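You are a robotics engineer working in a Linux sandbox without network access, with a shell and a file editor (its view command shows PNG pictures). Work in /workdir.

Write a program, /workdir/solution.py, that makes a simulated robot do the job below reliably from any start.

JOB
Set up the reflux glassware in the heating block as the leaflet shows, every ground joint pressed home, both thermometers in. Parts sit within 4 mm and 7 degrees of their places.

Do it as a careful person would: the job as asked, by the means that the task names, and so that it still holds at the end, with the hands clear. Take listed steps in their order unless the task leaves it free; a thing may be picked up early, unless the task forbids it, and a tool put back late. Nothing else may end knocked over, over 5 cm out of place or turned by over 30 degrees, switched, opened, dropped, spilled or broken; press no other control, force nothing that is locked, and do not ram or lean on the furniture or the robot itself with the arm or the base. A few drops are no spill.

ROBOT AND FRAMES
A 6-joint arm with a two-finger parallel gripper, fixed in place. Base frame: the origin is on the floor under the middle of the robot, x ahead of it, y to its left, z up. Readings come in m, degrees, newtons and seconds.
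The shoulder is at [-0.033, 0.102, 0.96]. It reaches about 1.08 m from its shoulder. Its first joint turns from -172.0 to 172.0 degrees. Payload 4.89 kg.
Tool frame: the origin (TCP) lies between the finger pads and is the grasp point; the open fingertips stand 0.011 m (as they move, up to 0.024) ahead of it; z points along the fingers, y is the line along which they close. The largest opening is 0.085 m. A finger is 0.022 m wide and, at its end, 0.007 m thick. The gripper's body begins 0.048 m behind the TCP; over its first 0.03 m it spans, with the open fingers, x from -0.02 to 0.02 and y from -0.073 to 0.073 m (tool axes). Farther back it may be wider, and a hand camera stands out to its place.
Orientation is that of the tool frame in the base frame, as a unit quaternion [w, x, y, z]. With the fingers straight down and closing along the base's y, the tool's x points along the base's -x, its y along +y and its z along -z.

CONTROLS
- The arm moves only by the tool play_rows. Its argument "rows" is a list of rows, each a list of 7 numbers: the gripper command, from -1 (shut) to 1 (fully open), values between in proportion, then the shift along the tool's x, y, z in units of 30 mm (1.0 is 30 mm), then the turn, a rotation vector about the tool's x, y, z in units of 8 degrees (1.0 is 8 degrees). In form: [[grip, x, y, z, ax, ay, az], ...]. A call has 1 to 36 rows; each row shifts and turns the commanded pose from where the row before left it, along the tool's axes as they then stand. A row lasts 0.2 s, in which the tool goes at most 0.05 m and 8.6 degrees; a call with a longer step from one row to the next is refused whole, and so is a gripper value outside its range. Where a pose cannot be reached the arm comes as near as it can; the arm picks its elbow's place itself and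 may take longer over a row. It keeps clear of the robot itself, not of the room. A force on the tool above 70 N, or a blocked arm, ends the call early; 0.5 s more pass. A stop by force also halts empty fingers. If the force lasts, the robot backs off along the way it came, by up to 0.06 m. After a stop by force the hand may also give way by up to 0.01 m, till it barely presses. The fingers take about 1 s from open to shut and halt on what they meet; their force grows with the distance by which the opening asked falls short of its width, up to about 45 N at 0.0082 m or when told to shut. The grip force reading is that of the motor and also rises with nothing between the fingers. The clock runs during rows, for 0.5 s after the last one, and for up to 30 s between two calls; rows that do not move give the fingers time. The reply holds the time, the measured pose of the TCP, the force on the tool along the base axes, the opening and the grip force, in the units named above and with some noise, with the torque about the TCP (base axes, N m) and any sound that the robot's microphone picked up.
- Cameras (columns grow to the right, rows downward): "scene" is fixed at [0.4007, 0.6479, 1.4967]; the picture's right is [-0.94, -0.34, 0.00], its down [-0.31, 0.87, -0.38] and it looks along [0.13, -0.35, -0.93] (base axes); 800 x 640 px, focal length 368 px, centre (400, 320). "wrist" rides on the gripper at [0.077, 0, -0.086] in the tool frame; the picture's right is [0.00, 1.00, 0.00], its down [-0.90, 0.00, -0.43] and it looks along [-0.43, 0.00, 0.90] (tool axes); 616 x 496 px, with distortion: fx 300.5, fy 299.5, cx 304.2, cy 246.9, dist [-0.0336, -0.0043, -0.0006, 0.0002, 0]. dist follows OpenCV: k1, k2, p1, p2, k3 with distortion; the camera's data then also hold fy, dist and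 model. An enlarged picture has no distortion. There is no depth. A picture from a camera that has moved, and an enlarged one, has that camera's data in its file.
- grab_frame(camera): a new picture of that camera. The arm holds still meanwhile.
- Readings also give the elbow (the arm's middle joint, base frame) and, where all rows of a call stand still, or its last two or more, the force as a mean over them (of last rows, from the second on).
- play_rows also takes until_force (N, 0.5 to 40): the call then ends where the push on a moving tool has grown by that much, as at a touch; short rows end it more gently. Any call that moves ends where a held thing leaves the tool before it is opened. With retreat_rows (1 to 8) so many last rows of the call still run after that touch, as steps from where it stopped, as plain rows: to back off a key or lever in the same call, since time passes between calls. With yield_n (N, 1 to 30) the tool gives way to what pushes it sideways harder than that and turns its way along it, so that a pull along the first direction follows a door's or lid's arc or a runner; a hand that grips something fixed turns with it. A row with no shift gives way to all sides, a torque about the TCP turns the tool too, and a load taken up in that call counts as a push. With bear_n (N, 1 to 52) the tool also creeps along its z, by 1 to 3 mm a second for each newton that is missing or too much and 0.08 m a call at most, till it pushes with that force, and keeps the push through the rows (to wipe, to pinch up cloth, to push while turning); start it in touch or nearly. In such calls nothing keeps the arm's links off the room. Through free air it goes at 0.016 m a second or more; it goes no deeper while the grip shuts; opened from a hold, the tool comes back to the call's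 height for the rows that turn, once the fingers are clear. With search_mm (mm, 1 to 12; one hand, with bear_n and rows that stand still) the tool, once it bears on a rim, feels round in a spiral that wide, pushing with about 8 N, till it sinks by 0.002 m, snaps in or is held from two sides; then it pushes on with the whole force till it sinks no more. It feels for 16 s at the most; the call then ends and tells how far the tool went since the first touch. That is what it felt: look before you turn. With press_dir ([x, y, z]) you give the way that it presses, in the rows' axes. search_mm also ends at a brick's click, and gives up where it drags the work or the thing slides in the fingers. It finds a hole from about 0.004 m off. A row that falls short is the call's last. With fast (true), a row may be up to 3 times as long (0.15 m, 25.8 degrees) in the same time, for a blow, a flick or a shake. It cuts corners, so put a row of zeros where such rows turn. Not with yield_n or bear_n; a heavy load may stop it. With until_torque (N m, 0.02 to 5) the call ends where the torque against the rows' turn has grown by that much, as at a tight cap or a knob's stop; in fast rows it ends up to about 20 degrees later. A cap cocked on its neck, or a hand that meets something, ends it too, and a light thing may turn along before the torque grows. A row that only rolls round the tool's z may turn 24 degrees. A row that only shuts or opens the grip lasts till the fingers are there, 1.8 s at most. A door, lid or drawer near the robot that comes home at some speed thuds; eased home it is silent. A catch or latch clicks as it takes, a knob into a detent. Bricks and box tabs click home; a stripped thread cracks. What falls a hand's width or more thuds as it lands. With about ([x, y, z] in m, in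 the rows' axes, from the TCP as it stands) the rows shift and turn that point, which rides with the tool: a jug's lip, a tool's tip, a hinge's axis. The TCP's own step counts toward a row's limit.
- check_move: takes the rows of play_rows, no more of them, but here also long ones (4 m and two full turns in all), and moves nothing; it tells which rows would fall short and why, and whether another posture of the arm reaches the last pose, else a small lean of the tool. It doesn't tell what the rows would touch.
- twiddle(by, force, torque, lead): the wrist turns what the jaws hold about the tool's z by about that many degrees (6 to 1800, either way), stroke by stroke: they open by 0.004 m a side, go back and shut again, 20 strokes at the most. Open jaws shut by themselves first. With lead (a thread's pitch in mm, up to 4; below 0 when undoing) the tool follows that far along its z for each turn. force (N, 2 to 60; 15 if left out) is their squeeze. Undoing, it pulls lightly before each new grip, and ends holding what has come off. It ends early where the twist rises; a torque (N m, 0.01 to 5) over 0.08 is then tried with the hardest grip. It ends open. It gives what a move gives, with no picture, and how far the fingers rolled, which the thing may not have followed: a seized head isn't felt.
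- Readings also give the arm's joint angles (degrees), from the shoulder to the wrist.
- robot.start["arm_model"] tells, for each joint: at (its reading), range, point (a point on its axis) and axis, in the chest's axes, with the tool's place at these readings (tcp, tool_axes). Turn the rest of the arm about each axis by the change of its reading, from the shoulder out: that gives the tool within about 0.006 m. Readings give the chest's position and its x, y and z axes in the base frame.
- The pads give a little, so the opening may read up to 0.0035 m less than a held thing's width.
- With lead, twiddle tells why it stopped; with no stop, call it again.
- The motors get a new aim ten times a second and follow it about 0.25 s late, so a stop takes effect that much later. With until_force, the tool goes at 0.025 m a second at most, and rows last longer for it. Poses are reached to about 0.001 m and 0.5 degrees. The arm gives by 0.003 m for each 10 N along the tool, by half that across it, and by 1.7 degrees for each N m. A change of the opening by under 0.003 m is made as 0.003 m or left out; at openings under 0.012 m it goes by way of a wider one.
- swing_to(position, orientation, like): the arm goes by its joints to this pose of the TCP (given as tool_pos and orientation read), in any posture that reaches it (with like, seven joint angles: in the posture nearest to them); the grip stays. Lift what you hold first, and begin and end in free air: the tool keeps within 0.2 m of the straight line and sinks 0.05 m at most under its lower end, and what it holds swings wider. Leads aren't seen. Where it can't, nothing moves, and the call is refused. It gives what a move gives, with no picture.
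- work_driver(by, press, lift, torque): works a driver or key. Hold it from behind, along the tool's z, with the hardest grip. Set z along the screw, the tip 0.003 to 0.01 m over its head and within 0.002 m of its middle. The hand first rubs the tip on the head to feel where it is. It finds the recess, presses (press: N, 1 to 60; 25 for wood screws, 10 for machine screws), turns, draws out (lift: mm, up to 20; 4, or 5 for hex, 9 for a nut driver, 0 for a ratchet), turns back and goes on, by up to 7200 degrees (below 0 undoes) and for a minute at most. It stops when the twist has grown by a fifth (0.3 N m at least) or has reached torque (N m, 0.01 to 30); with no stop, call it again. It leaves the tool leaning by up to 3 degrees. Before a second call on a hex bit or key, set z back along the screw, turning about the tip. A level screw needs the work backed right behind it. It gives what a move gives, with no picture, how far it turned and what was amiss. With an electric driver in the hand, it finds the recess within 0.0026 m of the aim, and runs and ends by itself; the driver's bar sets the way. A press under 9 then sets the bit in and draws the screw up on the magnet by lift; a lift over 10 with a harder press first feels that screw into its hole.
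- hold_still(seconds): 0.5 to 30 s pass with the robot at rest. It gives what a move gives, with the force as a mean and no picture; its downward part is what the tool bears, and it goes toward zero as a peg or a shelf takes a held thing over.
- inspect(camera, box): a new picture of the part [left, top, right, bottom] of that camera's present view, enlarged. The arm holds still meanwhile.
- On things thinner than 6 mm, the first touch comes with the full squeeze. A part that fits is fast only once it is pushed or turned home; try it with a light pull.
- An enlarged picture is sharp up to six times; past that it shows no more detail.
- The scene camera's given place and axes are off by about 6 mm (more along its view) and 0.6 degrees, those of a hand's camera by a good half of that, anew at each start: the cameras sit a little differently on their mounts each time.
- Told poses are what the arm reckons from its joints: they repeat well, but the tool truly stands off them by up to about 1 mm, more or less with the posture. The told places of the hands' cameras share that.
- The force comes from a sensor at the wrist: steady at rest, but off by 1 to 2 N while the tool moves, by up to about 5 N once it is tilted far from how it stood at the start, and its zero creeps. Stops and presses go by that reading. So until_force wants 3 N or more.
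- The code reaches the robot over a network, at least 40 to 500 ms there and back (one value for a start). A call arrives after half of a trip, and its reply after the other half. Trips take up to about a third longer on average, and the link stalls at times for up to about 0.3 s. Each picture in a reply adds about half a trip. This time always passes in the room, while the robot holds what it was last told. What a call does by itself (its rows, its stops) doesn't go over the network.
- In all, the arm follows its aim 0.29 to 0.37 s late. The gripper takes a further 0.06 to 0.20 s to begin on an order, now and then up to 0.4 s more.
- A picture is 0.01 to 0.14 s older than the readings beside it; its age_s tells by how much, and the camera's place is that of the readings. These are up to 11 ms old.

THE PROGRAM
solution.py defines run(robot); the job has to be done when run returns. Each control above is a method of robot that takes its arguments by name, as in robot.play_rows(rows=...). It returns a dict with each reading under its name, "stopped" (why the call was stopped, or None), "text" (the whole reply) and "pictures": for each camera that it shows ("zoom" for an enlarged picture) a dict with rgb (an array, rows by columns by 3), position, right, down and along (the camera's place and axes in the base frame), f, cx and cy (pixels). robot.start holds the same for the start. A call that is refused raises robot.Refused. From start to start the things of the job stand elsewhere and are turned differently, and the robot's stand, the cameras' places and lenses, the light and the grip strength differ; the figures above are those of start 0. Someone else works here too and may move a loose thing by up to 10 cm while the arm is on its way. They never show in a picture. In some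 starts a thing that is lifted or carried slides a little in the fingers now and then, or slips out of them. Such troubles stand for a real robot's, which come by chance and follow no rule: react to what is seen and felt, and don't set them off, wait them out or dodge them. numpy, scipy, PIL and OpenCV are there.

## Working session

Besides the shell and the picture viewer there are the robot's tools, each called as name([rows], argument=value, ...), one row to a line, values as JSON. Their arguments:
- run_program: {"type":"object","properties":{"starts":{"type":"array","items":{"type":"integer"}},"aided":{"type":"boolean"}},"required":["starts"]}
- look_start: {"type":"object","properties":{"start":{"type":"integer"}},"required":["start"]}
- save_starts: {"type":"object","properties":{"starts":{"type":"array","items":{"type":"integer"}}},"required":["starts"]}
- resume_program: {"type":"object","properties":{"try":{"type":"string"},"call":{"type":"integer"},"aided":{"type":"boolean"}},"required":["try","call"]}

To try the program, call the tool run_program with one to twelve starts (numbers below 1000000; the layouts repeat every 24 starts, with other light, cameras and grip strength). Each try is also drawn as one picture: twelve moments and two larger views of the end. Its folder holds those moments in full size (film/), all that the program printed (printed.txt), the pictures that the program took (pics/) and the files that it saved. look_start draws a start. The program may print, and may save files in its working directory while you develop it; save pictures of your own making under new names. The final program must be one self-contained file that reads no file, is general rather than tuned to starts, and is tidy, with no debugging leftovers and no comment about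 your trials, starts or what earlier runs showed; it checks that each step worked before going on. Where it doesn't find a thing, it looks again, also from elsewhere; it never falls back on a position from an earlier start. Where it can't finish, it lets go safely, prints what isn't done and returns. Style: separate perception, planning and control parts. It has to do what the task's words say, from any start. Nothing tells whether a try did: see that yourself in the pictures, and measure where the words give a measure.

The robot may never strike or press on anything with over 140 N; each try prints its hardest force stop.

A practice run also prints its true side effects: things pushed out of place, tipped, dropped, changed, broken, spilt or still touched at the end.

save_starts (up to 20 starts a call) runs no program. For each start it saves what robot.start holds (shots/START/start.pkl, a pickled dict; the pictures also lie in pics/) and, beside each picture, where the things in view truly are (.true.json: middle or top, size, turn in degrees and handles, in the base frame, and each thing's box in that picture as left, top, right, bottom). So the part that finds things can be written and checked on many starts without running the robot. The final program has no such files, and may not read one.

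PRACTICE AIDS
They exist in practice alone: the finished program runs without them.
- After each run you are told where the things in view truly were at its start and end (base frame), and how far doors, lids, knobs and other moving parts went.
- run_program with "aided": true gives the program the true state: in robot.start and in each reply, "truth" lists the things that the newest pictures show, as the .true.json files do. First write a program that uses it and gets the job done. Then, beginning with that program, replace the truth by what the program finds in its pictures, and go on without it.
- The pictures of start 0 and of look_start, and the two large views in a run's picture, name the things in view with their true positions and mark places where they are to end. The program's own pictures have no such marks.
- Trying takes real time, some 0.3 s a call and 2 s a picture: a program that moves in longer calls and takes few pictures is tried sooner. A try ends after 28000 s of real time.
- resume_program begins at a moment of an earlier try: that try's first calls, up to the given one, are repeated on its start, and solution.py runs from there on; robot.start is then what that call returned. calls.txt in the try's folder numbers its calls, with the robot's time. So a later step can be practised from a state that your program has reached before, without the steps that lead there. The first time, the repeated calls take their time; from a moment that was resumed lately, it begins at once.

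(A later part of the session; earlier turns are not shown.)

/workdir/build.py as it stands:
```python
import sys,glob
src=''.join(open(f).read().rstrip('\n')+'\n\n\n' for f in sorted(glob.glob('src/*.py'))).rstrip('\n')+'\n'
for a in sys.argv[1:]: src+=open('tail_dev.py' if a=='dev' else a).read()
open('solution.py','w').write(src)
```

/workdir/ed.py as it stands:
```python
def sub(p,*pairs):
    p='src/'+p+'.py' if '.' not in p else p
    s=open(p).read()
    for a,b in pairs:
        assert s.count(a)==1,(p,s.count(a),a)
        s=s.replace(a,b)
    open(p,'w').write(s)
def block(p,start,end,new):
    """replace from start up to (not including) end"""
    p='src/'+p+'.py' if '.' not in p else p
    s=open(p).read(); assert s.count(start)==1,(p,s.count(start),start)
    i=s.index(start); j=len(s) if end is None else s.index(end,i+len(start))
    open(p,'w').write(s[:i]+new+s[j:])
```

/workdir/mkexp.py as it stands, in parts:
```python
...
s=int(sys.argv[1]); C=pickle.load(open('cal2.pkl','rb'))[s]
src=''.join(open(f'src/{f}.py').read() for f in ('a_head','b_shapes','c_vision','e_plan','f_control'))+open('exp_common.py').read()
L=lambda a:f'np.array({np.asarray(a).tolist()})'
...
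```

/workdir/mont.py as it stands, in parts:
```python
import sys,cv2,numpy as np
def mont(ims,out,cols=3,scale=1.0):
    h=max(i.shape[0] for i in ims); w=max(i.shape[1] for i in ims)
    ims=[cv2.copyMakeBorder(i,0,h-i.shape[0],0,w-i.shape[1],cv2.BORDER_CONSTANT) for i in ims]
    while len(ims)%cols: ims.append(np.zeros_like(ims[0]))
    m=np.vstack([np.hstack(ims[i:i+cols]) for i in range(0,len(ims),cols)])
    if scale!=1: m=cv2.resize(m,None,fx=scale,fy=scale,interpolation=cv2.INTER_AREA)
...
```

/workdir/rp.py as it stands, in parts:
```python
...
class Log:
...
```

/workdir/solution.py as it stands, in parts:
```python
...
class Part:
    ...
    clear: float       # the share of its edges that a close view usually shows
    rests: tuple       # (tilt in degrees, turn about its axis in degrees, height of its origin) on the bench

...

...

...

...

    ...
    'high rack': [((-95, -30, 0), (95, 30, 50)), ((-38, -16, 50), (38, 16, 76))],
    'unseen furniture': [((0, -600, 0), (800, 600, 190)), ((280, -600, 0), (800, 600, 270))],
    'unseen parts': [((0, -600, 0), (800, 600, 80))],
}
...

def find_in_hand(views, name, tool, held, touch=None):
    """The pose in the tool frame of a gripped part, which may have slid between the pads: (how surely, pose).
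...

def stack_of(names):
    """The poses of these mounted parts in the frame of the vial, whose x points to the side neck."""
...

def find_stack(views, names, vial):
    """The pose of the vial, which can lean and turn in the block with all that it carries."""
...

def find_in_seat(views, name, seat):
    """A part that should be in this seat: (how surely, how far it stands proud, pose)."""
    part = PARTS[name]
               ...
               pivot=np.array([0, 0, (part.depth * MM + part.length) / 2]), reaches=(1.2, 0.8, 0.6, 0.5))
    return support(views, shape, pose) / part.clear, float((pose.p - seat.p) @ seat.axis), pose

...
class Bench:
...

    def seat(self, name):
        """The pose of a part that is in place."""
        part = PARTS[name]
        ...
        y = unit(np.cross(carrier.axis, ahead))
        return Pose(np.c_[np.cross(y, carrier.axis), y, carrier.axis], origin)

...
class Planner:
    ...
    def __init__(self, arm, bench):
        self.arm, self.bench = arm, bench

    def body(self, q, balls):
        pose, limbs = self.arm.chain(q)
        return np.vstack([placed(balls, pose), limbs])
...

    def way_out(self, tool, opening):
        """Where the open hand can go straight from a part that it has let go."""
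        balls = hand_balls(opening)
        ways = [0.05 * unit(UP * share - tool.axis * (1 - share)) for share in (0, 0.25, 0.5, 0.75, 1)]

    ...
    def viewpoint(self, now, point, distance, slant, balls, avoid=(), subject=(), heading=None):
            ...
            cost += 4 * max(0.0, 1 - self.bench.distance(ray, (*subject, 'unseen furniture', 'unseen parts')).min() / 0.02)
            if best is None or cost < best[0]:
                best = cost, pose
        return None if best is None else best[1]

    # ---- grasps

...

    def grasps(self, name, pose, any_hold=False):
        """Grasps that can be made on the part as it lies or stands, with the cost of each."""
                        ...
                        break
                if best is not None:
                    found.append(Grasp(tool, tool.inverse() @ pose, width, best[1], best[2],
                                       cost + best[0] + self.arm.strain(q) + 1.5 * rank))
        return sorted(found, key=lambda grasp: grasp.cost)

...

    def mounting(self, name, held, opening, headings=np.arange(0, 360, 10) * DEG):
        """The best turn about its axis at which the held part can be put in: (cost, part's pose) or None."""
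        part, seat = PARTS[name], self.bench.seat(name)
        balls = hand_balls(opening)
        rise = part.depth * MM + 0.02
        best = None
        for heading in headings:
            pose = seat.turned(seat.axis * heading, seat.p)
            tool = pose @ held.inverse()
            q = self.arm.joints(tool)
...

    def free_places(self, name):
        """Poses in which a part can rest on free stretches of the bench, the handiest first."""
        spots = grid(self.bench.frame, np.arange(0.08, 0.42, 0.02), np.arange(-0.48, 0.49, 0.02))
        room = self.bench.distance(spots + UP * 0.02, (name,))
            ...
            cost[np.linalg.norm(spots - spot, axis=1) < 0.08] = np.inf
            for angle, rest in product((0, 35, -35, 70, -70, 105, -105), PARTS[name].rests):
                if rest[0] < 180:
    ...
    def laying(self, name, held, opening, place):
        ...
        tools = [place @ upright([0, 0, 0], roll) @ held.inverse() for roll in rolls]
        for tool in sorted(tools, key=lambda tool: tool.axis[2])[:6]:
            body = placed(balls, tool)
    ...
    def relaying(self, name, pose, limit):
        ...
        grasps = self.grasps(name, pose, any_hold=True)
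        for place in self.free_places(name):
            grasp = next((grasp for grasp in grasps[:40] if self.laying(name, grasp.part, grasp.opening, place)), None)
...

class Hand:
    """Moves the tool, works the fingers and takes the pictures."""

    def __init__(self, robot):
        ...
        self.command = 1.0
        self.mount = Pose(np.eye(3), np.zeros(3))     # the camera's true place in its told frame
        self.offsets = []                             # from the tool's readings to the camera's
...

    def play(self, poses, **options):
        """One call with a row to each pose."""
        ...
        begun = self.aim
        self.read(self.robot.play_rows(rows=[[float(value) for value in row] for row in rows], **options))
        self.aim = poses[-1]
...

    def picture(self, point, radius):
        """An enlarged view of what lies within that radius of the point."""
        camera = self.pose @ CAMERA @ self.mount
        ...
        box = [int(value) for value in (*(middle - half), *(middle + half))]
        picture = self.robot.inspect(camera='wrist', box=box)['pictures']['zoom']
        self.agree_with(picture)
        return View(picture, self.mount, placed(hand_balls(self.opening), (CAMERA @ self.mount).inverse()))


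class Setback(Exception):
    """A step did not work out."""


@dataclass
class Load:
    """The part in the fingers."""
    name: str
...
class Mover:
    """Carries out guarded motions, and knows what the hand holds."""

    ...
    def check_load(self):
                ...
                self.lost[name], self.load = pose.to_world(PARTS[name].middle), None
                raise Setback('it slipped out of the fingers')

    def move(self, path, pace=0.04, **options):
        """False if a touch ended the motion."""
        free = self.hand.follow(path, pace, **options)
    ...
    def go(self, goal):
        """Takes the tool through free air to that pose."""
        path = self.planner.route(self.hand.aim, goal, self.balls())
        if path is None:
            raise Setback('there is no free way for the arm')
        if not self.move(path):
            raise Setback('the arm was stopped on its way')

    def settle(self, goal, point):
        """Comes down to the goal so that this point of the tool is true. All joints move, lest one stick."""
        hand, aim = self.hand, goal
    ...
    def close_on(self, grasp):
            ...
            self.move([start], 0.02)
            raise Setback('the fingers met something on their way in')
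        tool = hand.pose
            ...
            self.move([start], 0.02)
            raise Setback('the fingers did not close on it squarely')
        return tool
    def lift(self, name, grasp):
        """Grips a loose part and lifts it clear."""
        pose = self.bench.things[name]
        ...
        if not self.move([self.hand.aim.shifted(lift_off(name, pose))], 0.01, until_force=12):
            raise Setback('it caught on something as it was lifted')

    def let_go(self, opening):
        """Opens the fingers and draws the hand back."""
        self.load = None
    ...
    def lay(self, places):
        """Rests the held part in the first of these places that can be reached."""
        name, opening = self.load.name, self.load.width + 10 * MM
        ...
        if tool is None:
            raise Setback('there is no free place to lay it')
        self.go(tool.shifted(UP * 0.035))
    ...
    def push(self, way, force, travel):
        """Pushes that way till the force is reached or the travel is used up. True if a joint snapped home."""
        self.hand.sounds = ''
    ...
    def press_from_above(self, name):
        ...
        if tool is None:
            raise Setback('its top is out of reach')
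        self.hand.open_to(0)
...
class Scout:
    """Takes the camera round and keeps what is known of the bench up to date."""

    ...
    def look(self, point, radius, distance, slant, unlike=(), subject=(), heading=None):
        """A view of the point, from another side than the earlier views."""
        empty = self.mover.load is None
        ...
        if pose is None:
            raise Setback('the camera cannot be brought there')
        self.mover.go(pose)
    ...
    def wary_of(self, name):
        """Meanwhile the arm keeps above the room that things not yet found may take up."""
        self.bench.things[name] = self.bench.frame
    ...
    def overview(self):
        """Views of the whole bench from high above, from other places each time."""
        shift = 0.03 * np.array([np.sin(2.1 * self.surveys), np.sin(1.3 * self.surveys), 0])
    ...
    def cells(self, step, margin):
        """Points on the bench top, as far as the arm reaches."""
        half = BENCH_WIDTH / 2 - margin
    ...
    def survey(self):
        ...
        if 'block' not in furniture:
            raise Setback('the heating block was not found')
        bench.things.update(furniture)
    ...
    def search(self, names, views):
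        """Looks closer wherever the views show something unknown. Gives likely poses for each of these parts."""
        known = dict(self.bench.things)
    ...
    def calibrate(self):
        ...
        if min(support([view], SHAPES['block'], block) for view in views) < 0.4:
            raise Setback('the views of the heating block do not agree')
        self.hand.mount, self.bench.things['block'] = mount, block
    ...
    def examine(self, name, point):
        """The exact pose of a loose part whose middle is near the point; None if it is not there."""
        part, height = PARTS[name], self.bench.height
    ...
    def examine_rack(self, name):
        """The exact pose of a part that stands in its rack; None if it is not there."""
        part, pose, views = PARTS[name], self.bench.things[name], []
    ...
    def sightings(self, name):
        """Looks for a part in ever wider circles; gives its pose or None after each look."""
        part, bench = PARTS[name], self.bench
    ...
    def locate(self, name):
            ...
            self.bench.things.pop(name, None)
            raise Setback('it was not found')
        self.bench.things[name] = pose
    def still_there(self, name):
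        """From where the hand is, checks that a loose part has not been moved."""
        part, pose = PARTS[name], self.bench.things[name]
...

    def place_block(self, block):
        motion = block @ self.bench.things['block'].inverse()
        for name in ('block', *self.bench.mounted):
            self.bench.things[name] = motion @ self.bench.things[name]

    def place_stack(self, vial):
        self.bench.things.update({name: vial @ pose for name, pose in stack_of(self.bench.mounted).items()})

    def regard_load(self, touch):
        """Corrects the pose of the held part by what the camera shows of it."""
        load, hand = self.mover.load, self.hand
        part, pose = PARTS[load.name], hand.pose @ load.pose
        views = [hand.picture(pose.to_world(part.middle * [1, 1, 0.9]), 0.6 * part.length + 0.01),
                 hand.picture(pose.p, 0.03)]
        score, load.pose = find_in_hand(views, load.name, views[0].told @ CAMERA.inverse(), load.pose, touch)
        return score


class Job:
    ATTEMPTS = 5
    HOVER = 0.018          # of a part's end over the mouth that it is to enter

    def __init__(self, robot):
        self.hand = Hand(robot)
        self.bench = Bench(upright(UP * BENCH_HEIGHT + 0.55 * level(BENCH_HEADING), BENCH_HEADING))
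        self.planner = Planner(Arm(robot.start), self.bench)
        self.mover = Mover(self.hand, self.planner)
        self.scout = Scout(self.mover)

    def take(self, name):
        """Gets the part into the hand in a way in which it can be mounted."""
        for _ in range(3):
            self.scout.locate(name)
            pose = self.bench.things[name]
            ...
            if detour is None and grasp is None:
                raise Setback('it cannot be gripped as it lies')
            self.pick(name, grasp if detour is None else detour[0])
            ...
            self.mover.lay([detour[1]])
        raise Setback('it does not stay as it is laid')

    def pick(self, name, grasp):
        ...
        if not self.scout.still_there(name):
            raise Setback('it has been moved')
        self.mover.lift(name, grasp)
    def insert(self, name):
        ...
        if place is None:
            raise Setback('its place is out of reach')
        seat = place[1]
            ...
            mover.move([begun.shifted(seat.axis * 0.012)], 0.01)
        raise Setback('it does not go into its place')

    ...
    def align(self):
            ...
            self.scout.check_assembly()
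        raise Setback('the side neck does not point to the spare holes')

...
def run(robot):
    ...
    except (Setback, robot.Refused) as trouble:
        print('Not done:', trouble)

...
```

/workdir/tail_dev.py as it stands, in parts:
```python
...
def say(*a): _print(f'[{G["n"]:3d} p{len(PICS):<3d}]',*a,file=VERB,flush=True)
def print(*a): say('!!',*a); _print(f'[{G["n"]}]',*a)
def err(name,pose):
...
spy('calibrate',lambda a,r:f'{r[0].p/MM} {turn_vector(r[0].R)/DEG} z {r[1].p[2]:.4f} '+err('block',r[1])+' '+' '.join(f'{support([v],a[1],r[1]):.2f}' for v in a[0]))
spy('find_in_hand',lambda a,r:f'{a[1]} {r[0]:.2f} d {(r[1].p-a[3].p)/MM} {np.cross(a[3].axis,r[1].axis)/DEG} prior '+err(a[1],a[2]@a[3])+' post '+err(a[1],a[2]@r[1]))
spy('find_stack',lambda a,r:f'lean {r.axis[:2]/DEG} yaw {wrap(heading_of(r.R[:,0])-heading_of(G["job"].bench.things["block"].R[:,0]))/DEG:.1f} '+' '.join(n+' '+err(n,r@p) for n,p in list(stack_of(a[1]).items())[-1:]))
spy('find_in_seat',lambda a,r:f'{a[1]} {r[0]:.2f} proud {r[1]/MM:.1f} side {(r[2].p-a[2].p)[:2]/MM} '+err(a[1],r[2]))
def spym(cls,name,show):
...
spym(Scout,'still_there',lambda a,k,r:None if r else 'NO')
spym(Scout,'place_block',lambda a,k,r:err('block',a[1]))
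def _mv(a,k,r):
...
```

```bash
cd /workdir && cat > t3.py <<'E'
from rp import *
RUNS=sys.argv[1:] or ['021_start%d'%i for i in (0,1,2,4,5,6)]+['022_start%d'%i for i in (7,8,9,10,11)]
def land(views,name,tool,held):
    part, shape = PARTS[name], SHAPES[name]
    pose=fit(views, shape, tool@held, [0, 1 * MM, 0, 0.3 * DEG, 0, 0.3 * DEG], tool.R, part.grip, (1.5, 1, 0.7, 0.5))
    step=0.7*MM
    grip, hinge = pose.to_world(part.grip), tool.R[:, 1]
    turns = np.arange(-40, 41) * step / part.grip[2]; turns = turns[np.abs(turns) < 16 * DEG]
    span = np.arange(-16, 17) * step; lat=np.cross(hinge,pose.axis)
    slides = np.array([x * lat + z * pose.axis for x in span for z in span])
    poses = [pose.turned(hinge * angle, grip) for angle in turns]
    S=(sweep(views, shape, poses, slides, 0.35 * MM, 2 * MM) / part.clear).reshape(len(turns),33,33)
    return S,turns/DEG,span/MM,poses,slides
for run in RUNS:
    L=Log(run); last=None
    for a,k,r in L.each('find_in_hand'):
        views,name,tool,held=a[:4]
        if a[4] is not None: continue
        S,T,X,poses,slides=land(views,name,tool,held); c=len(T)//2
        i,j,m=np.unravel_index(S.argmax(),S.shape)
        ns=S[c-1:c+2,15:18,15:18].max(); ax=S[c-1:c+2,15:18].max((0,1))
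        t=L.truth(views[0].index,name); off=L.pics[views[0].index][2]
        p=tool@held; e=(np.array(t['centre'])+off-p.to_world(PARTS[name].middle))/MM; lat=np.cross(tool.R[:,1],p.axis)
        if S.max()-ns>0.05 or np.linalg.norm(e)>1.8:
            print(f'{run} {name:9s} lean {angle_between(held.axis,[0,0,-1])/DEG:3.0f} noslide {ns:.2f} axial {ax.max():.2f}@{X[ax.argmax()]:.1f} best {S.max():.2f} t {T[i]:.1f} l {X[j]:.1f} a {X[m]:.1f} | true l {e@lat:.1f} a {e@p.axis:.1f} tilt {t["tilt"]}/{angle_between(p.axis,UP)/DEG:.1f}')
E
python t3.py
```

```text
021_start0 condenser lean   0 noslide 1.01 axial 1.01@0.0 best 1.06 t -2.7 l 0.0 a 1.4 | true l 0.7 a -0.1 tilt 0/0.2
021_start1 tube      lean  53 noslide 0.88 axial 0.92@1.4 best 0.94 t 0.0 l 2.1 a 0.7 | true l 0.7 a -0.2 tilt 1/2.0
021_start2 head      lean  38 noslide 0.97 axial 0.97@-0.7 best 1.11 t -5.5 l -2.1 a -0.7 | true l -1.0 a -1.0 tilt 3/0.5
021_start2 stem      lean   0 noslide 0.91 axial 0.97@-4.9 best 1.00 t -4.1 l -5.6 a 3.5 | true l -0.9 a -2.4 tilt 0/0.1
021_start2 condenser lean   0 noslide 0.74 axial 0.81@-2.8 best 0.85 t -2.7 l -0.7 a -2.1 | true l 0.8 a -3.0 tilt 0/0.2
021_start4 dial      lean  67 noslide 1.22 axial 1.22@-0.7 best 1.29 t 4.1 l 0.0 a 0.0 | true l -1.0 a -1.1 tilt 1/0.2
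021_start4 stem      lean   0 noslide 0.97 axial 0.97@0.0 best 1.05 t -4.1 l -4.2 a 5.6 | true l 1.0 a 1.0 tilt 0/0.2
021_start5 adapter   lean  38 noslide 0.80 axial 1.02@-1.4 best 1.02 t 0.0 l 0.0 a -1.4 | true l -1.0 a -0.6 tilt 0/0.1
021_start5 condenser lean   0 noslide 0.92 axial 0.92@0.0 best 0.97 t -1.6 l 0.0 a 0.7 | true l 0.1 a 0.7 tilt 0/0.2
021_start5 tube      lean  70 noslide 0.75 axial 0.85@-4.9 best 1.03 t 9.2 l 0.7 a 2.8 | true l 0.6 a -0.4 tilt 2/1.6
021_start6 stem      lean   0 noslide 0.90 axial 0.91@-1.4 best 0.96 t -2.6 l -2.1 a 2.8 | true l -0.7 a -0.2 tilt 0/0.1
022_start7 stem      lean  12 noslide 0.91 axial 0.92@-2.1 best 1.02 t -3.8 l -3.5 a 3.5 | true l -0.4 a 1.0 tilt 0/0.1
022_start7 condenser lean  12 noslide 0.97 axial 0.97@-1.4 best 1.06 t -2.2 l 0.0 a 1.4 | true l -0.2 a 0.6 tilt 0/0.1
022_start9 dial      lean  57 noslide 1.20 axial 1.20@-0.7 best 1.30 t 14.7 l -2.1 a -3.5 | true l -0.2 a -0.2 tilt 0/0.3
022_start10 stem      lean   0 noslide 1.01 axial 1.05@-2.1 best 1.07 t -2.3 l -2.8 a 0.7 | true l 0.5 a -1.5 tilt 0/0.3
022_start10 condenser lean   0 noslide 0.84 axial 0.90@-2.1 best 0.95 t -2.7 l 0.0 a -0.7 | true l 0.8 a -2.0 tilt 1/0.2
022_start10 tube      lean  60 noslide 0.63 axial 0.98@-2.1 best 1.13 t 4.2 l 6.3 a -2.8 | true l 0.3 a -2.1 tilt 2/2.2
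022_start10 tube      lean  38 noslide 0.70 axial 0.77@-1.4 best 0.82 t 0.0 l 2.1 a -2.1 | true l 1.5 a -2.6 tilt 2/2.0
022_start10 tube      lean  38 noslide 0.40 axial 0.76@-3.5 best 0.76 t 0.8 l 0.0 a -3.5 | true l -1.5 a -3.4 tilt 2/2.3
022_start11 adapter   lean  60 noslide 0.70 axial 0.70@-0.7 best 0.76 t -3.8 l -0.7 a 0.0 | true l -0.1 a -0.2 tilt 0/0.3
022_start11 stem      lean  12 noslide 0.76 axial 0.76@0.0 best 0.83 t -9.3 l -6.3 a 6.3 | true l 0.1 a 1.6 tilt 1/0.3
```

```bash
cd /workdir && cp -r src src_021 && cat > e1.py <<'E'
from ed import *
block('d_find','def find_in_hand(','def stack_of(','''def find_in_hand(views, name, tool, gripped, doubt, touch=None):
    """The pose in the tool frame of a part that may have slid between the pads since it was gripped.

    doubt: how likely it is that the part has slid other than along its axis.
    touch: a plane (normal, offset) in the tool frame on which the part's end was felt to lie.
    """
    part, shape = PARTS[name], SHAPES[name]

    def centred(pose):
        return fit(views, shape, pose, [0, 1 * MM, 0, 0.3 * DEG, 0, 0.3 * DEG], tool.R, part.grip, (1.5, 1, 0.7, 0.5))
    pose, step = centred(tool @ gripped), 0.7 * MM
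    grip, hinge = pose.to_world(part.grip), tool.R[:, 1]
    turns = np.arange(-40, 41) * step / part.grip[2]
    turns = turns[np.abs(turns) < 16 * DEG]
    across, along = np.array(list(product(np.arange(-16, 17) * step, repeat=2))).T
    slides = across[:, None] * np.cross(hinge, pose.axis) + along[:, None] * pose.axis
    poses = [pose.turned(hinge * angle, grip) for angle in turns]
    scores = sweep(views, shape, poses, slides, 0.35 * MM, 2 * MM) / part.clear
    aside, down = (across / MM) ** 2 + (turns[:, None] / DEG) ** 2, (along / MM) ** 2
    odds = np.exp(-aside / 0.6) * (np.exp(-down / 0.6) + 0.1 / (1 + down / 25) ** 2) + doubt / (1 + (aside + down) / 25) ** 2
    odds *= np.exp((scores - scores.max()) / 0.04)
    ends = tool.to_local(np.array([option.p for option in poses])[:, None] + slides)
    if touch is not None:
        odds *= np.exp(-((ends @ touch[0] - touch[1]) / (1.1 * MM)) ** 2) + 1e-4
    best = np.unravel_index(odds.argmax(), odds.shape)
    near = odds * (np.linalg.norm(ends - ends[best], axis=2) < 1.5 * MM)
    near /= near.sum()
    return tool.inverse() @ centred(pose.turned(hinge * (near.sum(1) @ turns), grip).shifted(near.sum(0) @ slides))


''')
block('d_find','def find_stack(','def find_in_seat(','''def stack_shape(names):
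    return Group(stack_of(names).items(), floor=PARTS['vial'].depth * MM)


def find_stack(views, names, vial, leaning):
    """The pose of the vial, which can turn in the block with all that it carries, and lean by about that angle."""
    shape, pivot = stack_shape(names), np.array([0, 0, 15 * MM])
    about = vial.to_world(pivot)
    pass_over(views, {})
    span = np.linspace(-1.5, 1.5, 7) * leaning
    searches = [[(x, y, 0) for x in span for y in span]]
    if 'head' in names:
        searches = 2 * ([[UP * angle for angle in np.arange(-30, 31, 2) * DEG]] + searches)
    for turns in searches:
        options = [vial.turned(vector, about) for vector in turns]
        vial = options[int(sweep(views, shape, options, np.zeros((1, 3)), 1.2 * MM, 3 * MM).argmax())]
    return fit(views, shape, vial, [0.3 * MM, 0.3 * MM, 0.1 * MM, leaning, leaning, 3 * DEG * ('head' in names)],
               pivot=pivot, reaches=(1.8, 1.2, 0.8, 0.6, 0.5))


''')
sub('d_find',('"""A part that should be in this seat: (how surely, how far it stands proud, pose)."""','"""A part that should be in this seat: (how surely, how far it stands proud)."""'),
 ("float((pose.p - seat.p) @ seat.axis), pose","float((pose.p - seat.p) @ seat.axis)"))

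sub('e_plan',
 ("""        self.arm, self.bench = arm, bench

    def body""","""        self.arm, self.bench = arm, bench
        self.shunned = []      # poses of the tool at which a grip has failed

    def body"""),
 ("""                if best is not None:
                    found.append(Grasp(tool, tool.inverse() @ pose, width, best[1], best[2],
                                       cost + best[0] + self.arm.strain(q) + 1.5 * rank))
""","""                if best is not None:
                    cost += best[0] + self.arm.strain(q) + 1.5 * rank + 2 * self.failures_near(tool)
                    found.append(Grasp(tool, tool.inverse() @ pose, width, best[1], best[2], cost))
"""),
 ("""    def grasps(self, name, pose, any_hold=False):""","""    def failures_near(self, tool):
        return sum(np.linalg.norm(tool.p - other.p) < 0.015 and np.linalg.norm(turn_vector(tool.R @ other.R.T)) < 18 * DEG
                   for other in self.shunned)

    def grasps(self, name, pose, any_hold=False):"""),
 ("""    def free_places(self, name):
        \"\"\"Poses in which a part can rest on free stretches of the bench, the handiest first.\"\"\"
""","""    def free_places(self, name, rests):
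        \"\"\"Poses in which a part can rest on free stretches of the bench, the handiest first.\"\"\"
"""),
 ("product((0, 35, -35, 70, -70, 105, -105), PARTS[name].rests):","product((0, 35, -35, 70, -70, 105, -105), rests):"),
 ("for place in self.free_places(name):","for place in self.free_places(name, PARTS[name].rests):"),
 ("key=lambda tool: tool.axis[2])[:6]","key=lambda tool: tool.axis[2] - 0.2 * tool.R[2, 0])[:6]"),
 ("""    def seat(self, name):
""","""    def place_block(self, block):
        \"\"\"Notes where the block is, and with it all that stands in it.\"\"\"
        motion = block @ self.things.get('block', block).inverse()
        self.things.update({name: motion @ self.things[name] for name in self.mounted}, block=block)

    def place_stack(self, vial):
        \"\"\"Notes where the vial is, and with it all that it carries.\"\"\"
        self.things.update({name: vial @ pose for name, pose in stack_of(self.mounted).items()})

    def put_in(self, name, seat):
        self.mounted.append(name)
        self.things[name] = seat
        if name == 'head':
            self.place_stack(Pose(seat.R, self.things['vial'].p))

    def riders(self, name):
        return [other for other in self.mounted if PARTS[other].carrier == name]

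    def take_out(self, name):
        \"\"\"Notes that a part is no longer in its place, nor what it carried.\"\"\"
        for rider in self.riders(name):
            self.take_out(rider)
        self.mounted.remove(name)
        del self.things[name]

    def askew(self):
        \"\"\"The turn that would make the side neck point to the spare holes.\"\"\"
        if 'head' not in self.mounted:
            return 0.0
        return wrap(heading_of(self.things['block'].R[:, 0]) - heading_of(self.things['head'].R[:, 0]))

    def seat(self, name):
"""))

sub('f_control',
 ("class Hand:\n",'''class Setback(Exception):
    """A step did not work out."""


class Hand:
'''),
 ("Pose(np.eye(3), np.zeros(3))     # the camera's","IDENTITY                         # the camera's"),
 ("""    def play(self, poses, **options):""","""    def call(self, control, **arguments):
        try:
            return getattr(self.robot, control)(**arguments)
        except self.robot.Refused as refusal:
            raise Setback(f'the robot refused a call: {refusal}') from refusal

    def play(self, poses, **options):"""),
 ("self.robot.play_rows(rows=","self.call('play_rows', rows="),
 ("self.robot.inspect(camera=","self.call('inspect', camera="),
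 ('''    def picture(self, point, radius):
        """An enlarged view of what lies within that radius of the point."""''','''    def picture(self, point, radius, balls):
        """An enlarged view of what lies within that radius of the point. The balls ride on the tool and block its sight."""'''),
 ("placed(hand_balls(self.opening), (CAMERA","placed(balls, (CAMERA"))
E
python e1.py
cat > src/g_job.py <<'E'
@dataclass
class Load:
    """The part in the fingers."""
    name: str
    width: float
    gripped: Pose      # in the tool frame, when the fingers shut
    pose: Pose         # the same, as last seen


class Mover:
    """Carries out guarded motions, and knows what the hand holds."""
    ASLANT = (72, 90, 7)       # how a part is let down that is held from its end

    def __init__(self, hand, planner):
        self.hand, self.planner, self.bench = hand, planner, planner.bench
        self.load = None
        self.lost = {}         # name: where a part was last known to be

    def balls(self, spare=0.0):
        """Balls in the tool frame that fill the hand and what it holds."""
        balls = hand_balls(min(self.hand.opening + spare, FULL_OPENING))
        if self.load is None:
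            return balls
        return np.vstack([balls, placed(part_balls(self.load.name), self.load.pose)])

    def check_load(self):
        if self.load is not None and (self.hand.stopped or self.hand.opening < self.load.width - 3 * MM):
            self.hand.still(4)
            if self.hand.opening < 0.5 * self.load.width:
                name, pose = self.load.name, self.hand.pose @ self.load.pose
                self.lost[name], self.load = pose.to_world(PARTS[name].middle), None
                raise Setback('it slipped out of the fingers')

    def move(self, path, pace=0.04, **options):
        """False if a touch ended the motion."""
        free = self.hand.follow(path, pace, **options)
        self.check_load()
        return free

    def go(self, goal):
        """Takes the tool through free air to that pose."""
        path = self.planner.route(self.hand.aim, goal, self.balls(2 * MM))
        if path is None:
            self.move([self.planner.way_out(self.hand.aim, self.balls())], 0.01, until_force=6)
            raise Setback('there is no free way for the arm')
        if not self.move(path):
            raise Setback('the arm was stopped on its way')

    def settle(self, goal, point):
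        """Comes down to the goal so that this point of the tool is true. All joints move, lest one stick."""
        hand, aim = self.hand, goal
        outward = level(heading_of(goal.p) + 45 * DEG)
        for _ in range(4):
            hand.play([aim.shifted(UP * 0.012 + outward * 0.005)] * 2 + [aim.shifted(UP * 0.008)] * 2 + [aim] * 2)
            self.check_load()
            miss = (goal.to_world(point) - hand.pose.to_world(point)) * [1, 1, 0]
            if np.linalg.norm(miss) < 0.45 * MM:
                break
            aim = aim.shifted(0.6 * miss)

    def approach(self, grasp):
        """Brings the open fingers to where the way in begins."""
        self.hand.open_to(grasp.opening)
        self.go(grasp.tool.shifted(grasp.entry))

    def close_on(self, grasp):
        """Goes in round the part and grips it. Gives the pose of the tool before the fingers shut."""
        hand, start = self.hand, self.hand.aim
        trouble = 'the fingers met something on their way in'
        if self.move([start.shifted(grasp.tool.p - hand.pose.p)], 0.01, until_force=5) \
                or np.linalg.norm(hand.pose.p - grasp.tool.p) < 3 * MM:
            tool = hand.pose
            hand.open_to(0)
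            if abs(hand.opening - grasp.width + 0.5 * MM) < 2.5 * MM:
                return tool
            hand.open_to(grasp.opening)
            trouble = 'the fingers did not close on it squarely'
        self.planner.shunned.append(grasp.tool)
        self.move([start], 0.02)
        raise Setback(trouble)

    def lift(self, name, grasp):
        """Grips a loose part and lifts it clear."""
        pose = self.bench.things[name]
        held = self.close_on(grasp).inverse() @ pose
        pinch = held.to_world([0, 0, -held.p @ held.axis]) if name != 'head' else np.zeros(3)
        held = held.turned(np.cross(held.axis, held.axis * [1, 0, 1]), pinch).shifted(-pinch * [0, 1, 0])
        self.load = Load(name, grasp.width, held, held)
        del self.bench.things[name]
        start = self.hand.aim
        if not self.move([start.shifted(lift_off(name, pose))], 0.01, until_force=12):
            self.move([start], 0.005, until_force=6)
            self.bench.things[name] = pose
            self.planner.shunned.append(grasp.tool)
            self.let_go(grasp.opening)
            raise Setback('it caught on something as it was lifted')

    def let_go(self, opening):
        """Opens the fingers and draws the hand back."""
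        self.load = None
        self.hand.open_to(opening)
        self.move([self.planner.way_out(self.hand.aim, hand_balls(opening))], 0.015)

    def lay(self, places):
        """Rests the held part in the first of these places that can be reached."""
        name, opening = self.load.name, self.load.width + 10 * MM
        tool = next(filter(None, (self.planner.laying(name, self.load.pose, opening, place) for place in places)), None)
        if tool is None:
            raise Setback('there is no free place to lay it')
        self.go(tool.shifted(UP * 0.035))
        if self.move([tool.shifted(UP * 0.012)], 0.015, until_force=4):
            self.move([tool.shifted(-UP * 0.006)], 0.002, until_force=3)
        self.bench.things[name] = self.hand.pose @ self.load.pose
        self.let_go(opening)

    def put_down(self):
        """Frees the hand of whatever it holds."""
        if self.load is not None:
            name = self.load.name
            self.lay(place for rests in (PARTS[name].rests, [self.ASLANT]) for place in self.planner.free_places(name, rests))

    def push(self, way, force, travel):
        """Pushes that way till the force is reached or the travel is used up. True if a joint snapped home."""
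        self.hand.sounds = ''
        self.move([self.hand.aim.shifted(way * travel)], 0.002, until_force=force)
        return 'snap' in self.hand.sounds

    def press_from_above(self, name):
        """Presses with the shut fingers on a mounted part, or on the topmost one that it carries."""
        while self.bench.riders(name):
            name = self.bench.riders(name)[0]
        tool = self.planner.pressing(name)
        if tool is None:
            raise Setback('its top is out of reach')
        self.hand.open_to(0)
        self.go(tool.shifted(UP * 0.04))
        if not self.move([tool.shifted(-UP * 0.005)], 0.004, until_force=4):
            self.push(-UP, 25, 0.016)
        self.move([tool.shifted(UP * 0.04)], 0.015)

    def turn_stack(self, angle):
        """Turns the glassware in the block by as much of the angle as one grip allows. False if there is no grip."""
        bench = self.bench
        handles = [name for name in reversed(bench.mounted) if PARTS[name].ground]
        plan = next(filter(None, (self.planner.turning(name, angle) for name in handles)), None)
        if plan is None:
            return False
        grasp, path = plan
        self.approach(grasp)
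        self.close_on(grasp)
        self.move(path, 0.01)
        bench.place_stack(path[-1] @ grasp.tool.inverse() @ bench.things['vial'])
        self.let_go(grasp.opening)
        return True


# ======================================================================================
# The job
# ======================================================================================

class Scout:
    """Takes the camera round and keeps what is known of the bench up to date."""

    def __init__(self, mover):
        self.mover, self.hand, self.planner, self.bench = mover, mover.hand, mover.planner, mover.bench
        self.overviews = 0
        self.surveyed = False      # whether the last survey still holds

    def picture(self, point, radius):
        return self.hand.picture(point, radius, self.mover.balls())

    def look(self, point, radius, distance, slant, unlike=(), subject=(), heading=None):
        """A view of the point, from another side than the earlier views."""
        pose = self.planner.viewpoint(self.hand.aim, point, distance, slant * DEG, hand_balls(FULL_OPENING),
                                      [point - view.camera.p for view in unlike], subject, heading)
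        if pose is None:
            raise Setback('the camera cannot be brought there')
        self.mover.go(pose)
        if self.hand.command < 1:
            self.hand.open_to(FULL_OPENING)
        return self.picture(point, radius)

    @contextmanager
    def wary_of(self, name):
        """Meanwhile the arm keeps above the room that things not yet found may take up."""
        self.bench.things[name] = self.bench.frame
        try:
            yield
        finally:
            del self.bench.things[name]

    # ---- the whole bench

    def overview(self):
        """Views of the whole bench from high above, from other places each time."""
        shift = 0.03 * np.array([np.sin(2.1 * self.overviews), np.sin(1.3 * self.overviews), 0])
        slant = 10 + 12 * (self.overviews % 3)
        self.overviews += 1
        tiles = [(0.11, y, 0) for y in (0.45, 0.15, -0.15, -0.45)] + [(0.37, y, 0) for y in (-0.45, -0.15, 0.15, 0.45)]
        with self.wary_of('unseen furniture'):
            return [self.look(self.bench.frame.to_world(tile + shift), 0.17, 0.44, slant) for tile in tiles]

    def cells(self, step, margin):
        """Points on the bench top, as far as the arm reaches."""
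        half = BENCH_WIDTH / 2 - margin
        return grid(self.bench.frame, np.arange(margin, 0.52, step), np.arange(-half, half, step))

    def survey(self):
        """Finds the furniture and the loose parts, and how the camera sits on the hand."""
        bench = self.bench
        for _ in range(3):
            views = self.overview()
            furniture = find_all_furniture(views, bench.frame)
            if len(furniture) == 4:
                break
        if 'block' not in furniture:
            raise Setback('the heating block was not found')
        bench.place_block(furniture['block'])
        bench.things = {name: bench.things[name] for name in bench.mounted} | furniture
        bench.frame = find_bench(views, bench.frame, furniture)
        self.note_racked(views)
        with self.wary_of('unseen parts'):
            self.calibrate()
        for view in views:
            view.camera = view.told @ self.hand.mount
        for name in set(furniture) - {'block'}:
            pose = upright([*furniture[name].p[:2], bench.height], heading_of(furniture[name].R[:, 0]))
            bench.things[name] = fit_level(views, SHAPES[name], pose, (5, 3, 2, 1.5))
        self.note_racked(views)
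        leads = self.search([name for name in PARTS if name not in bench.things], views)
        bench.things.update({name: pose for name, (_, pose) in assign(leads, 0.035).items()})
        self.surveyed = True

    def note_racked(self, views):
        for name, (rack, _) in RACKS.items():
            if rack in self.bench.things and name not in self.bench.mounted:
                self.bench.things[name] = find_in_rack(views, name, self.bench.things[rack])[1]

    def search(self, names, views):
        """Looks closer wherever the views show something unknown. Gives likely poses for each of these parts."""
        known = dict(self.bench.things)
        spots = unknown_spots(views, self.cells(0.009, 0.025), known) if names else []
        with self.wary_of('unseen parts'):
            close = [self.look(point, 0.105, 0.28, 8) for point in sorted(spots, key=heading_of)]
        leads = {name: find_on_bench(close, name, self.cells(0.003, 0.005), known) for name in names if close}
        return {name: found for name, found in leads.items() if found}

    def calibrate(self):
        bench, block = self.bench, self.bench.things['block']
        top, views = block.to_world(UP * 0.03), []
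        for turned, distance, slant in ((180, 0.24, 40), (120, 0.3, 5), (60, 0.24, 35), (0, 0.24, 15), (-60, 0.3, 40), (-120, 0.24, 20)):
            views.append(self.look(top, 0.085, distance, slant, subject=('block', *bench.mounted),
                                   heading=heading_of(block.p) + turned * DEG))
        mount, block = calibrate(views, SHAPES['block'], block)
        if min(support([view], SHAPES['block'], block) for view in views) < 0.4:
            raise Setback('the views of the heating block do not agree')
        self.hand.mount = mount
        bench.place_block(block)
        bench.frame = bench.frame.shifted(UP * (block.p[2] - bench.height))

    # ---- one loose part

    def examine(self, name, point):
        """The exact pose of a loose part whose middle is near the point; None if it is not there."""
        part, bench = PARTS[name], self.bench
        radius = part.length / 2 + 0.02
        views = [self.look(point, radius + 0.02, 0.22, 15, subject=(name,))]
        others = {other: pose for other, pose in bench.things.items() if other != name}
        found = find_on_bench(views, name, patch_of_cells(point, bench.height, 0.024, 0.002), others, by_colour=False)
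        if not found or found[0][0] < 0.6:
            return None
        bench.things[name] = found[0][1]
        views.append(self.look(found[0][1].to_world(part.middle), radius, 0.2, 45, views, (name,)))
        score, pose = max((refine(views, name, option, bench.height) for rival, option in found if rival > 0.8 * found[0][0]),
                          key=lambda entry: entry[0])
        return pose if score > 0.62 else None

    def examine_rack(self, name):
        """The exact pose of a part that stands in its rack; None if it is not there."""
        part, pose, views = PARTS[name], self.bench.things[name], []
        point = pose.to_world(UP * 0.62 * part.length)
        for _ in range(2):
            views.append(self.look(point, 0.55 * part.length, 0.25, 55, views, (name,)))
        holes = patch_of_cells(pose.p, self.bench.height, 0.012, 0.002)
        _, pose = scan(views, in_rack(name), [upright(UP * RACKS[name][1])], holes, MM, 3 * MM)[0]
        score, pose = refine(views, name, pose, self.bench.height)
        return pose if score > 0.62 else None

    def sightings(self, name):
        """Looks for a part in ever wider circles; gives its pose or None after each look."""
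        part, bench = PARTS[name], self.bench
        pose, last = bench.things.get(name), self.mover.lost.pop(name, None)
        if pose is not None:
            last = pose.to_world(part.middle)
            yield self.examine_rack(name) if racked(name, pose) else self.examine(name, last)
        near = []
        for wide in (True,) if last is None else (False, False, True):
            bench.things.pop(name, None)
            if not wide:
                with self.wary_of('unseen parts'):
                    near.append(self.look(np.r_[last[:2], bench.height], 0.17, 0.42, 10 + 10 * len(near), near))
            for score, lead in self.search([name], self.overview() if wide else near[-1:]).get(name, []):
                if score > 0.45:
                    yield self.examine(name, lead.to_world(part.middle))

    def locate(self, name):
        pose = next(filter(None, self.sightings(name)), None)
        if pose is None:
            self.bench.things.pop(name, None)
            self.surveyed = False
            raise Setback('it was not found')
        self.bench.things[name] = pose

    def still_there(self, name):
        """From where the hand is, checks that a loose part has not been moved."""
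        part, pose = PARTS[name], self.bench.things[name]
        view = self.picture(pose.to_world(part.middle), part.length / 2 + 0.02)
        shape = in_rack(name) if racked(name, pose) else SHAPES[name]
        fitted = fit([view], shape, pose, [2 * MM, 2 * MM, 0, 0, 0, 2 * DEG], pivot=part.middle, reaches=(1.5, 1, 0.7, 0.5))
        moved = np.linalg.norm(fitted.to_world(part.grip) - pose.to_world(part.grip))
        return support([view], shape, fitted) > 0.45 * part.clear and moved < 2 * MM

    # ---- the set-up

    def check_assembly(self, names=(), earlier=()):
        """Measures the block and what stands in it, from two sides. Gives those views, and close ones of these parts."""
        bench = self.bench
        block = bench.things['block']
        top = max([bench.things[name].to_world(UP * PARTS[name].length)[2] for name in bench.mounted] + [block.p[2] + 0.04])
        tall = top - block.p[2]
        point, views, close = block.p + UP * tall / 2, [], {name: [] for name in names}
        for _ in range(2):
            views.append(self.look(point, max(0.085, 0.62 * tall), max(0.25, 1.1 * tall), 55, [*earlier, *views],
                                   ('block', *bench.mounted)))
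            for name in names:
                sunk, length = PARTS[name].depth * MM, PARTS[name].length
                close[name].append(self.picture(bench.things[name].to_world(UP * (sunk + length) / 2), (length - sunk) / 2 + 0.03))
        block = fit_level(views, SHAPES['block'], block, (4, 2.5, 1.5, 1, 0.7))
        if support(views, SHAPES['block'], block) < 0.4:
            self.surveyed = False
            raise Setback('the heating block is not where it was')
        bench.place_block(block)
        if 'vial' in bench.mounted:
            bench.place_stack(find_stack(sum(close.values(), views), bench.mounted, bench.things['vial'], 1 * DEG))
        return views, close

    def check_seats(self, names):
        """Those of these parts that are not seen to be home, with how far they stand proud; infinitely far if not seen."""
        amiss, earlier = dict.fromkeys(names, np.inf), []
        for _ in range(3):
            views, close = self.check_assembly(list(amiss), earlier)
            earlier += views
            for name in close:
                score, proud = find_in_seat(close[name], name, self.bench.things[name])
                if score > 0.4:
                    amiss[name] = proud
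            amiss = {name: proud for name, proud in amiss.items() if proud > 3.5 * MM}
            if not amiss:
                break
        return amiss

    def regard_load(self, doubt, touch):
        """Corrects the pose of the held part by what the camera shows of it."""
        load, hand = self.mover.load, self.hand
        part, pose, fingers = PARTS[load.name], hand.pose @ load.pose, hand_balls(hand.opening)
        views = [hand.picture(pose.to_world(part.middle * [1, 1, 0.9]), 0.6 * part.length + 0.01, fingers),
                 hand.picture(pose.p, 0.03, fingers)]
        load.pose = find_in_hand(views, load.name, views[0].told @ CAMERA.inverse(), load.gripped, doubt, touch)

    def regard_carrier(self, name, touched):
        """From over a part's place, checks what it is to go into, and follows how that gave way to a touch."""
        bench = self.bench
        mouth = bench.seat(name).to_world(UP * PARTS[name].depth * MM)
        if PARTS[name].carrier == 'block':
            shape, known, place = SHAPES['block'], bench.things['block'], bench.place_block
            views = [self.picture(known.to_world(UP * 0.038), 0.085)]
            found = fit_level(views, shape, known, (4, 2.5, 1.5, 1, 0.7))
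        else:
            shape, known, place = stack_shape(bench.mounted), bench.things['vial'], bench.place_stack
            views = [self.picture(mouth - UP * 0.04, 0.08)]
            found = find_stack(views, bench.mounted, known, 0.2 * DEG)
        before, after = support(views, shape, known), support(views, shape, found)
        self.report(name, before, after, found.to_world(known.to_local(mouth)) - mouth)
        if after < 0.15:
            raise Setback('what it goes into is not where it was')
        if after > before + (0.02 if touched else 0.15):
            place(found)

    def report(self, *a):
        pass


class Job:
    """Works through the leaflet, and after a setback goes on from wherever the job stands."""
    SETBACKS = 15
    HOVER = 0.018          # of a part's end over the mouth that it is to enter

    def __init__(self, robot):
        self.hand = Hand(robot)
        self.bench = Bench(upright(UP * BENCH_HEIGHT + 0.55 * level(BENCH_HEADING), BENCH_HEADING))
        self.planner = Planner(Arm(robot.start), self.bench)
        self.mover = Mover(self.hand, self.planner)
        self.scout = Scout(self.mover)
        self.unchecked = []    # mounted parts not yet seen in their places
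        self.unpressed = []    # mounted parts not yet known to be pressed home

    def take(self, name):
        """Gets the part into the hand in a way in which it can be mounted."""
        for _ in range(3):
            self.scout.locate(name)
            pose = self.bench.things[name]
            cost, grasp = self.planner.grasp_to_mount(name, pose) or (np.inf, None)
            detour = self.planner.relaying(name, pose, min(cost - 2, 6)) if cost > 4.5 else None
            if detour is not None:
                grasp = detour[0]
            if grasp is None:
                raise Setback('it cannot be gripped as it lies')
            self.mover.approach(grasp)
            if not self.scout.still_there(name):
                raise Setback('it has been moved')
            self.mover.lift(name, grasp)
            if detour is None:
                return
            self.mover.lay([detour[1]])
        raise Setback('it does not stay as it is laid')

    def insert(self, name):
        """Lowers the held part into its place, feeling for the mouth. Gives its pose there."""
        mover, hand, load = self.mover, self.hand, self.mover.load
        depth = PARTS[name].depth * MM
        heading = self.planner.mounting(name, load.pose, load.width + 10 * MM)
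        if heading is None:
            raise Setback('its place is out of reach')
        heading = heading[1]

        def tool_at(rise):
            seat = self.bench.seat(name, heading)
            return seat.shifted(seat.axis * rise) @ load.pose.inverse()
        mover.go(tool_at(depth + self.HOVER))
        touch, missed = None, []
        for doubt in (0.002, 0.02, 0.2, 0.002, 0.002):
            self.scout.regard_carrier(name, bool(missed))
            self.scout.regard_load(doubt, touch)
            seat = self.bench.seat(name, heading)
            mouth = seat.to_world(UP * depth)
            offset = next_aim([((tool @ load.pose).p - mouth)[:2] for tool in missed], np.cross(UP, hand.pose.R[:, 1])[:2])
            above = tool_at(depth + 0.005).shifted([*offset, 0])
            mover.move([above.shifted(UP * 0.012)], 0.01)
            mover.settle(above, load.pose.p)
            begun = hand.aim
            free = mover.move([begun.shifted(-seat.axis * 0.012)], 0.0015, until_force=4) and \
                mover.move([begun.shifted(-seat.axis * (depth + 0.015))], 0.003, until_force=4)
            if not free and (mouth - (hand.pose @ load.pose).p) @ seat.axis > 0.008:
                return seat
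            normal = seat.axis @ hand.pose.R
            touch = normal, hand.pose.to_local(mouth) @ normal
            missed.append(hand.pose)
            mover.move([begun.shifted(seat.axis * 0.012)], 0.01)
        raise Setback('it does not go into its place')

    def note_mounted(self, name, seat, home):
        self.bench.put_in(name, seat)
        self.unchecked.append(name)
        if not home:
            self.unpressed.append(name)

    def mount(self, name):
        """One step of the leaflet."""
        self.take(name)
        seat = self.insert(name)
        self.note_mounted(name, seat, not PARTS[name].ground or self.mover.push(-seat.axis, 17, 0.011))
        self.mover.let_go(self.mover.load.width + 10 * MM)
        self.secure()

    def secure(self):
        """Sees to it that what has been mounted is there, is pressed home and points the right way."""
        bench = self.bench
        amiss = self.scout.check_seats(self.unchecked)
        gone = [name for name, proud in amiss.items() if proud == np.inf]
        for name in gone:
            if name in bench.mounted:
                self.mover.lost[name] = bench.things[name].to_world(PARTS[name].middle)
                bench.take_out(name)
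        self.unpressed = [name for name in bench.mounted if name in self.unpressed or name in amiss]
        self.unchecked = list(self.unpressed)
        if gone:
            raise Setback(f'the {PARTS[gone[0]].title} is not in its place')
        if self.unpressed:
            while self.unpressed:
                self.mover.press_from_above(self.unpressed[0])
                self.unpressed.pop(0)
            if max(self.scout.check_seats(self.unchecked).values(), default=0) > 6 * MM:
                raise Setback('it does not go home')
            self.unchecked = []
        for _ in range(5):
            if abs(bench.askew()) < 2.5 * DEG or not self.mover.turn_stack(bench.askew()):
                break
            self.scout.check_assembly()
        if abs(bench.askew()) > 5 * DEG:
            raise Setback('the side neck does not point to the spare holes')

    def regain(self):
        """Frees the hand, and finds out anew how things stand."""
        self.mover.put_down()
        for name, point in list(self.mover.lost.items()):
            if PARTS[name].carrier in ('block', *self.bench.mounted):
                seat = self.bench.seat(name)
                if name not in self.bench.mounted and np.linalg.norm(seat.to_world(PARTS[name].middle) - point) < 0.015 + PARTS[name].depth * MM:
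                    self.note_mounted(name, seat, not PARTS[name].ground)
        if not self.scout.surveyed:
            self.scout.survey()
        if self.bench.mounted:
            self.secure()

    def work(self):
        """True once the job is done."""
        in_a_row = 0
        for _ in range(self.SETBACKS):
            step = 'the bench'
            try:
                self.regain()
                for name in PARTS:
                    if name not in self.bench.mounted:
                        step = f'the {PARTS[name].title}'
                        self.mount(name)
                        in_a_row = 0
                step, self.unchecked = 'the finished set-up', list(self.bench.mounted)
                self.secure()
                return True
            except Setback as setback:
                print(f'Setback with {step}: {setback}.')
                in_a_row += 1
                if in_a_row % 3 == 0:
                    self.scout.surveyed = False
        return False

    def withdraw(self):
        """Leaves the hand empty, open and well clear of the things."""
        try:
            self.mover.put_down()
            self.scout.look(self.bench.frame.to_world([0.1, 0, 0]), 0.17, 0.55, 10)
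        except Setback as setback:
            print(f'Setback while drawing back: {setback}.')

    def undone(self):
        """What is left to do, in words."""
        left = [f'the {PARTS[name].title} is not mounted' for name in PARTS if name not in self.bench.mounted]
        left += [f'the {PARTS[name].title} is not known to be home' for name in dict.fromkeys(self.unchecked + self.unpressed)]
        return left + ['the side neck does not point to the spare holes'] * bool(abs(self.bench.askew()) > 5 * DEG)


def run(robot):
    job = Job(robot)
    done = job.work()
    job.withdraw()
    print('The reflux set-up is complete.' if done else 'Not done: ' + '; '.join(job.undone()) + '.')
E
cat > e2.py <<'E'
from ed import *
sub('e_plan',
('''    def seat(self, name):
        """The pose of a part that is in place."""''','''    def seat(self, name, heading=0.0):
        """The pose of a part that is in place, turned by the heading from how the leaflet shows it."""'''),
("return Pose(np.c_[np.cross(y, carrier.axis), y, carrier.axis], origin)","return Pose(np.c_[np.cross(y, carrier.axis), y, carrier.axis] @ turn(UP * heading), origin)"),
('''    def way_out(self, tool, opening):
        """Where the open hand can go straight from a part that it has let go."""
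        balls = hand_balls(opening)
''','''    def way_out(self, tool, balls):
        """Where the hand can go straight from a tight spot."""
'''),
('''    def mounting(self, name, held, opening, headings=np.arange(0, 360, 10) * DEG):
        """The best turn about its axis at which the held part can be put in: (cost, part's pose) or None."""
        part, seat = PARTS[name], self.bench.seat(name)
        balls = hand_balls(opening)
''','''    def mounting(self, name, held, opening):
        """The best turn about its axis at which the held part can be put in: (cost, heading) or None."""
        part, balls = PARTS[name], hand_balls(opening)
'''),
('''        for heading in headings:
            pose = seat.turned(seat.axis * heading, seat.p)
''','''        for heading in np.arange(0, 360, 10) * DEG:
            pose = self.bench.seat(name, heading)
'''),
('''            if best is None or cost < best[0]:
                best = cost, pose
        return best

    def grasp_to_mount''','''            if best is None or cost < best[0]:
                best = cost, heading
        return best

    def grasp_to_mount'''))
sub('tail_dev.py',
("""f'{a[1]} {r[0]:.2f} d {(r[1].p-a[3].p)/MM} {np.cross(a[3].axis,r[1].axis)/DEG} prior '+err(a[1],a[2]@a[3])+' post '+err(a[1],a[2]@r[1])""","""f'{a[1]} d {(r.p-a[3].p)@a[3].R/MM} {np.cross(a[3].axis,r.axis)/DEG} prior '+err(a[1],a[2]@a[3])+' post '+err(a[1],a[2]@r)"""),
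("""proud {r[1]/MM:.1f} side {(r[2].p-a[2].p)[:2]/MM} '+err(a[1],r[2]))""","""proud {r[1]/MM:.1f} '+err(a[1],a[2]))"""),
("spym(Scout,'place_block',","spym(Scout,'report',lambda a,k,r:f'{a[1]} {a[2]:.2f} {a[3]:.2f} {a[4]/MM}')\nspym(Mover,'turn_stack',lambda a,k,r:f'{a[1]/DEG:.1f} {r}')\nspym(Mover,'press_from_above',lambda a,k,r:a[1])\nspym(Bench,'place_block',"),
("def print(*a): say('!!',*a); _print(f'[{G[\"n\"]}]',*a)","def print(*a): say('!!',*a); 'complete' in str(a) or _print(f'[{G[\"n\"]}]',*a)"))
E
python e2.py && python build.py dev && python -c "import ast;ast.parse(open('solution.py').read())" && python -m pyflakes solution.py 2>&1 | head
```

```text
python3.13: No module named pyflakes
```

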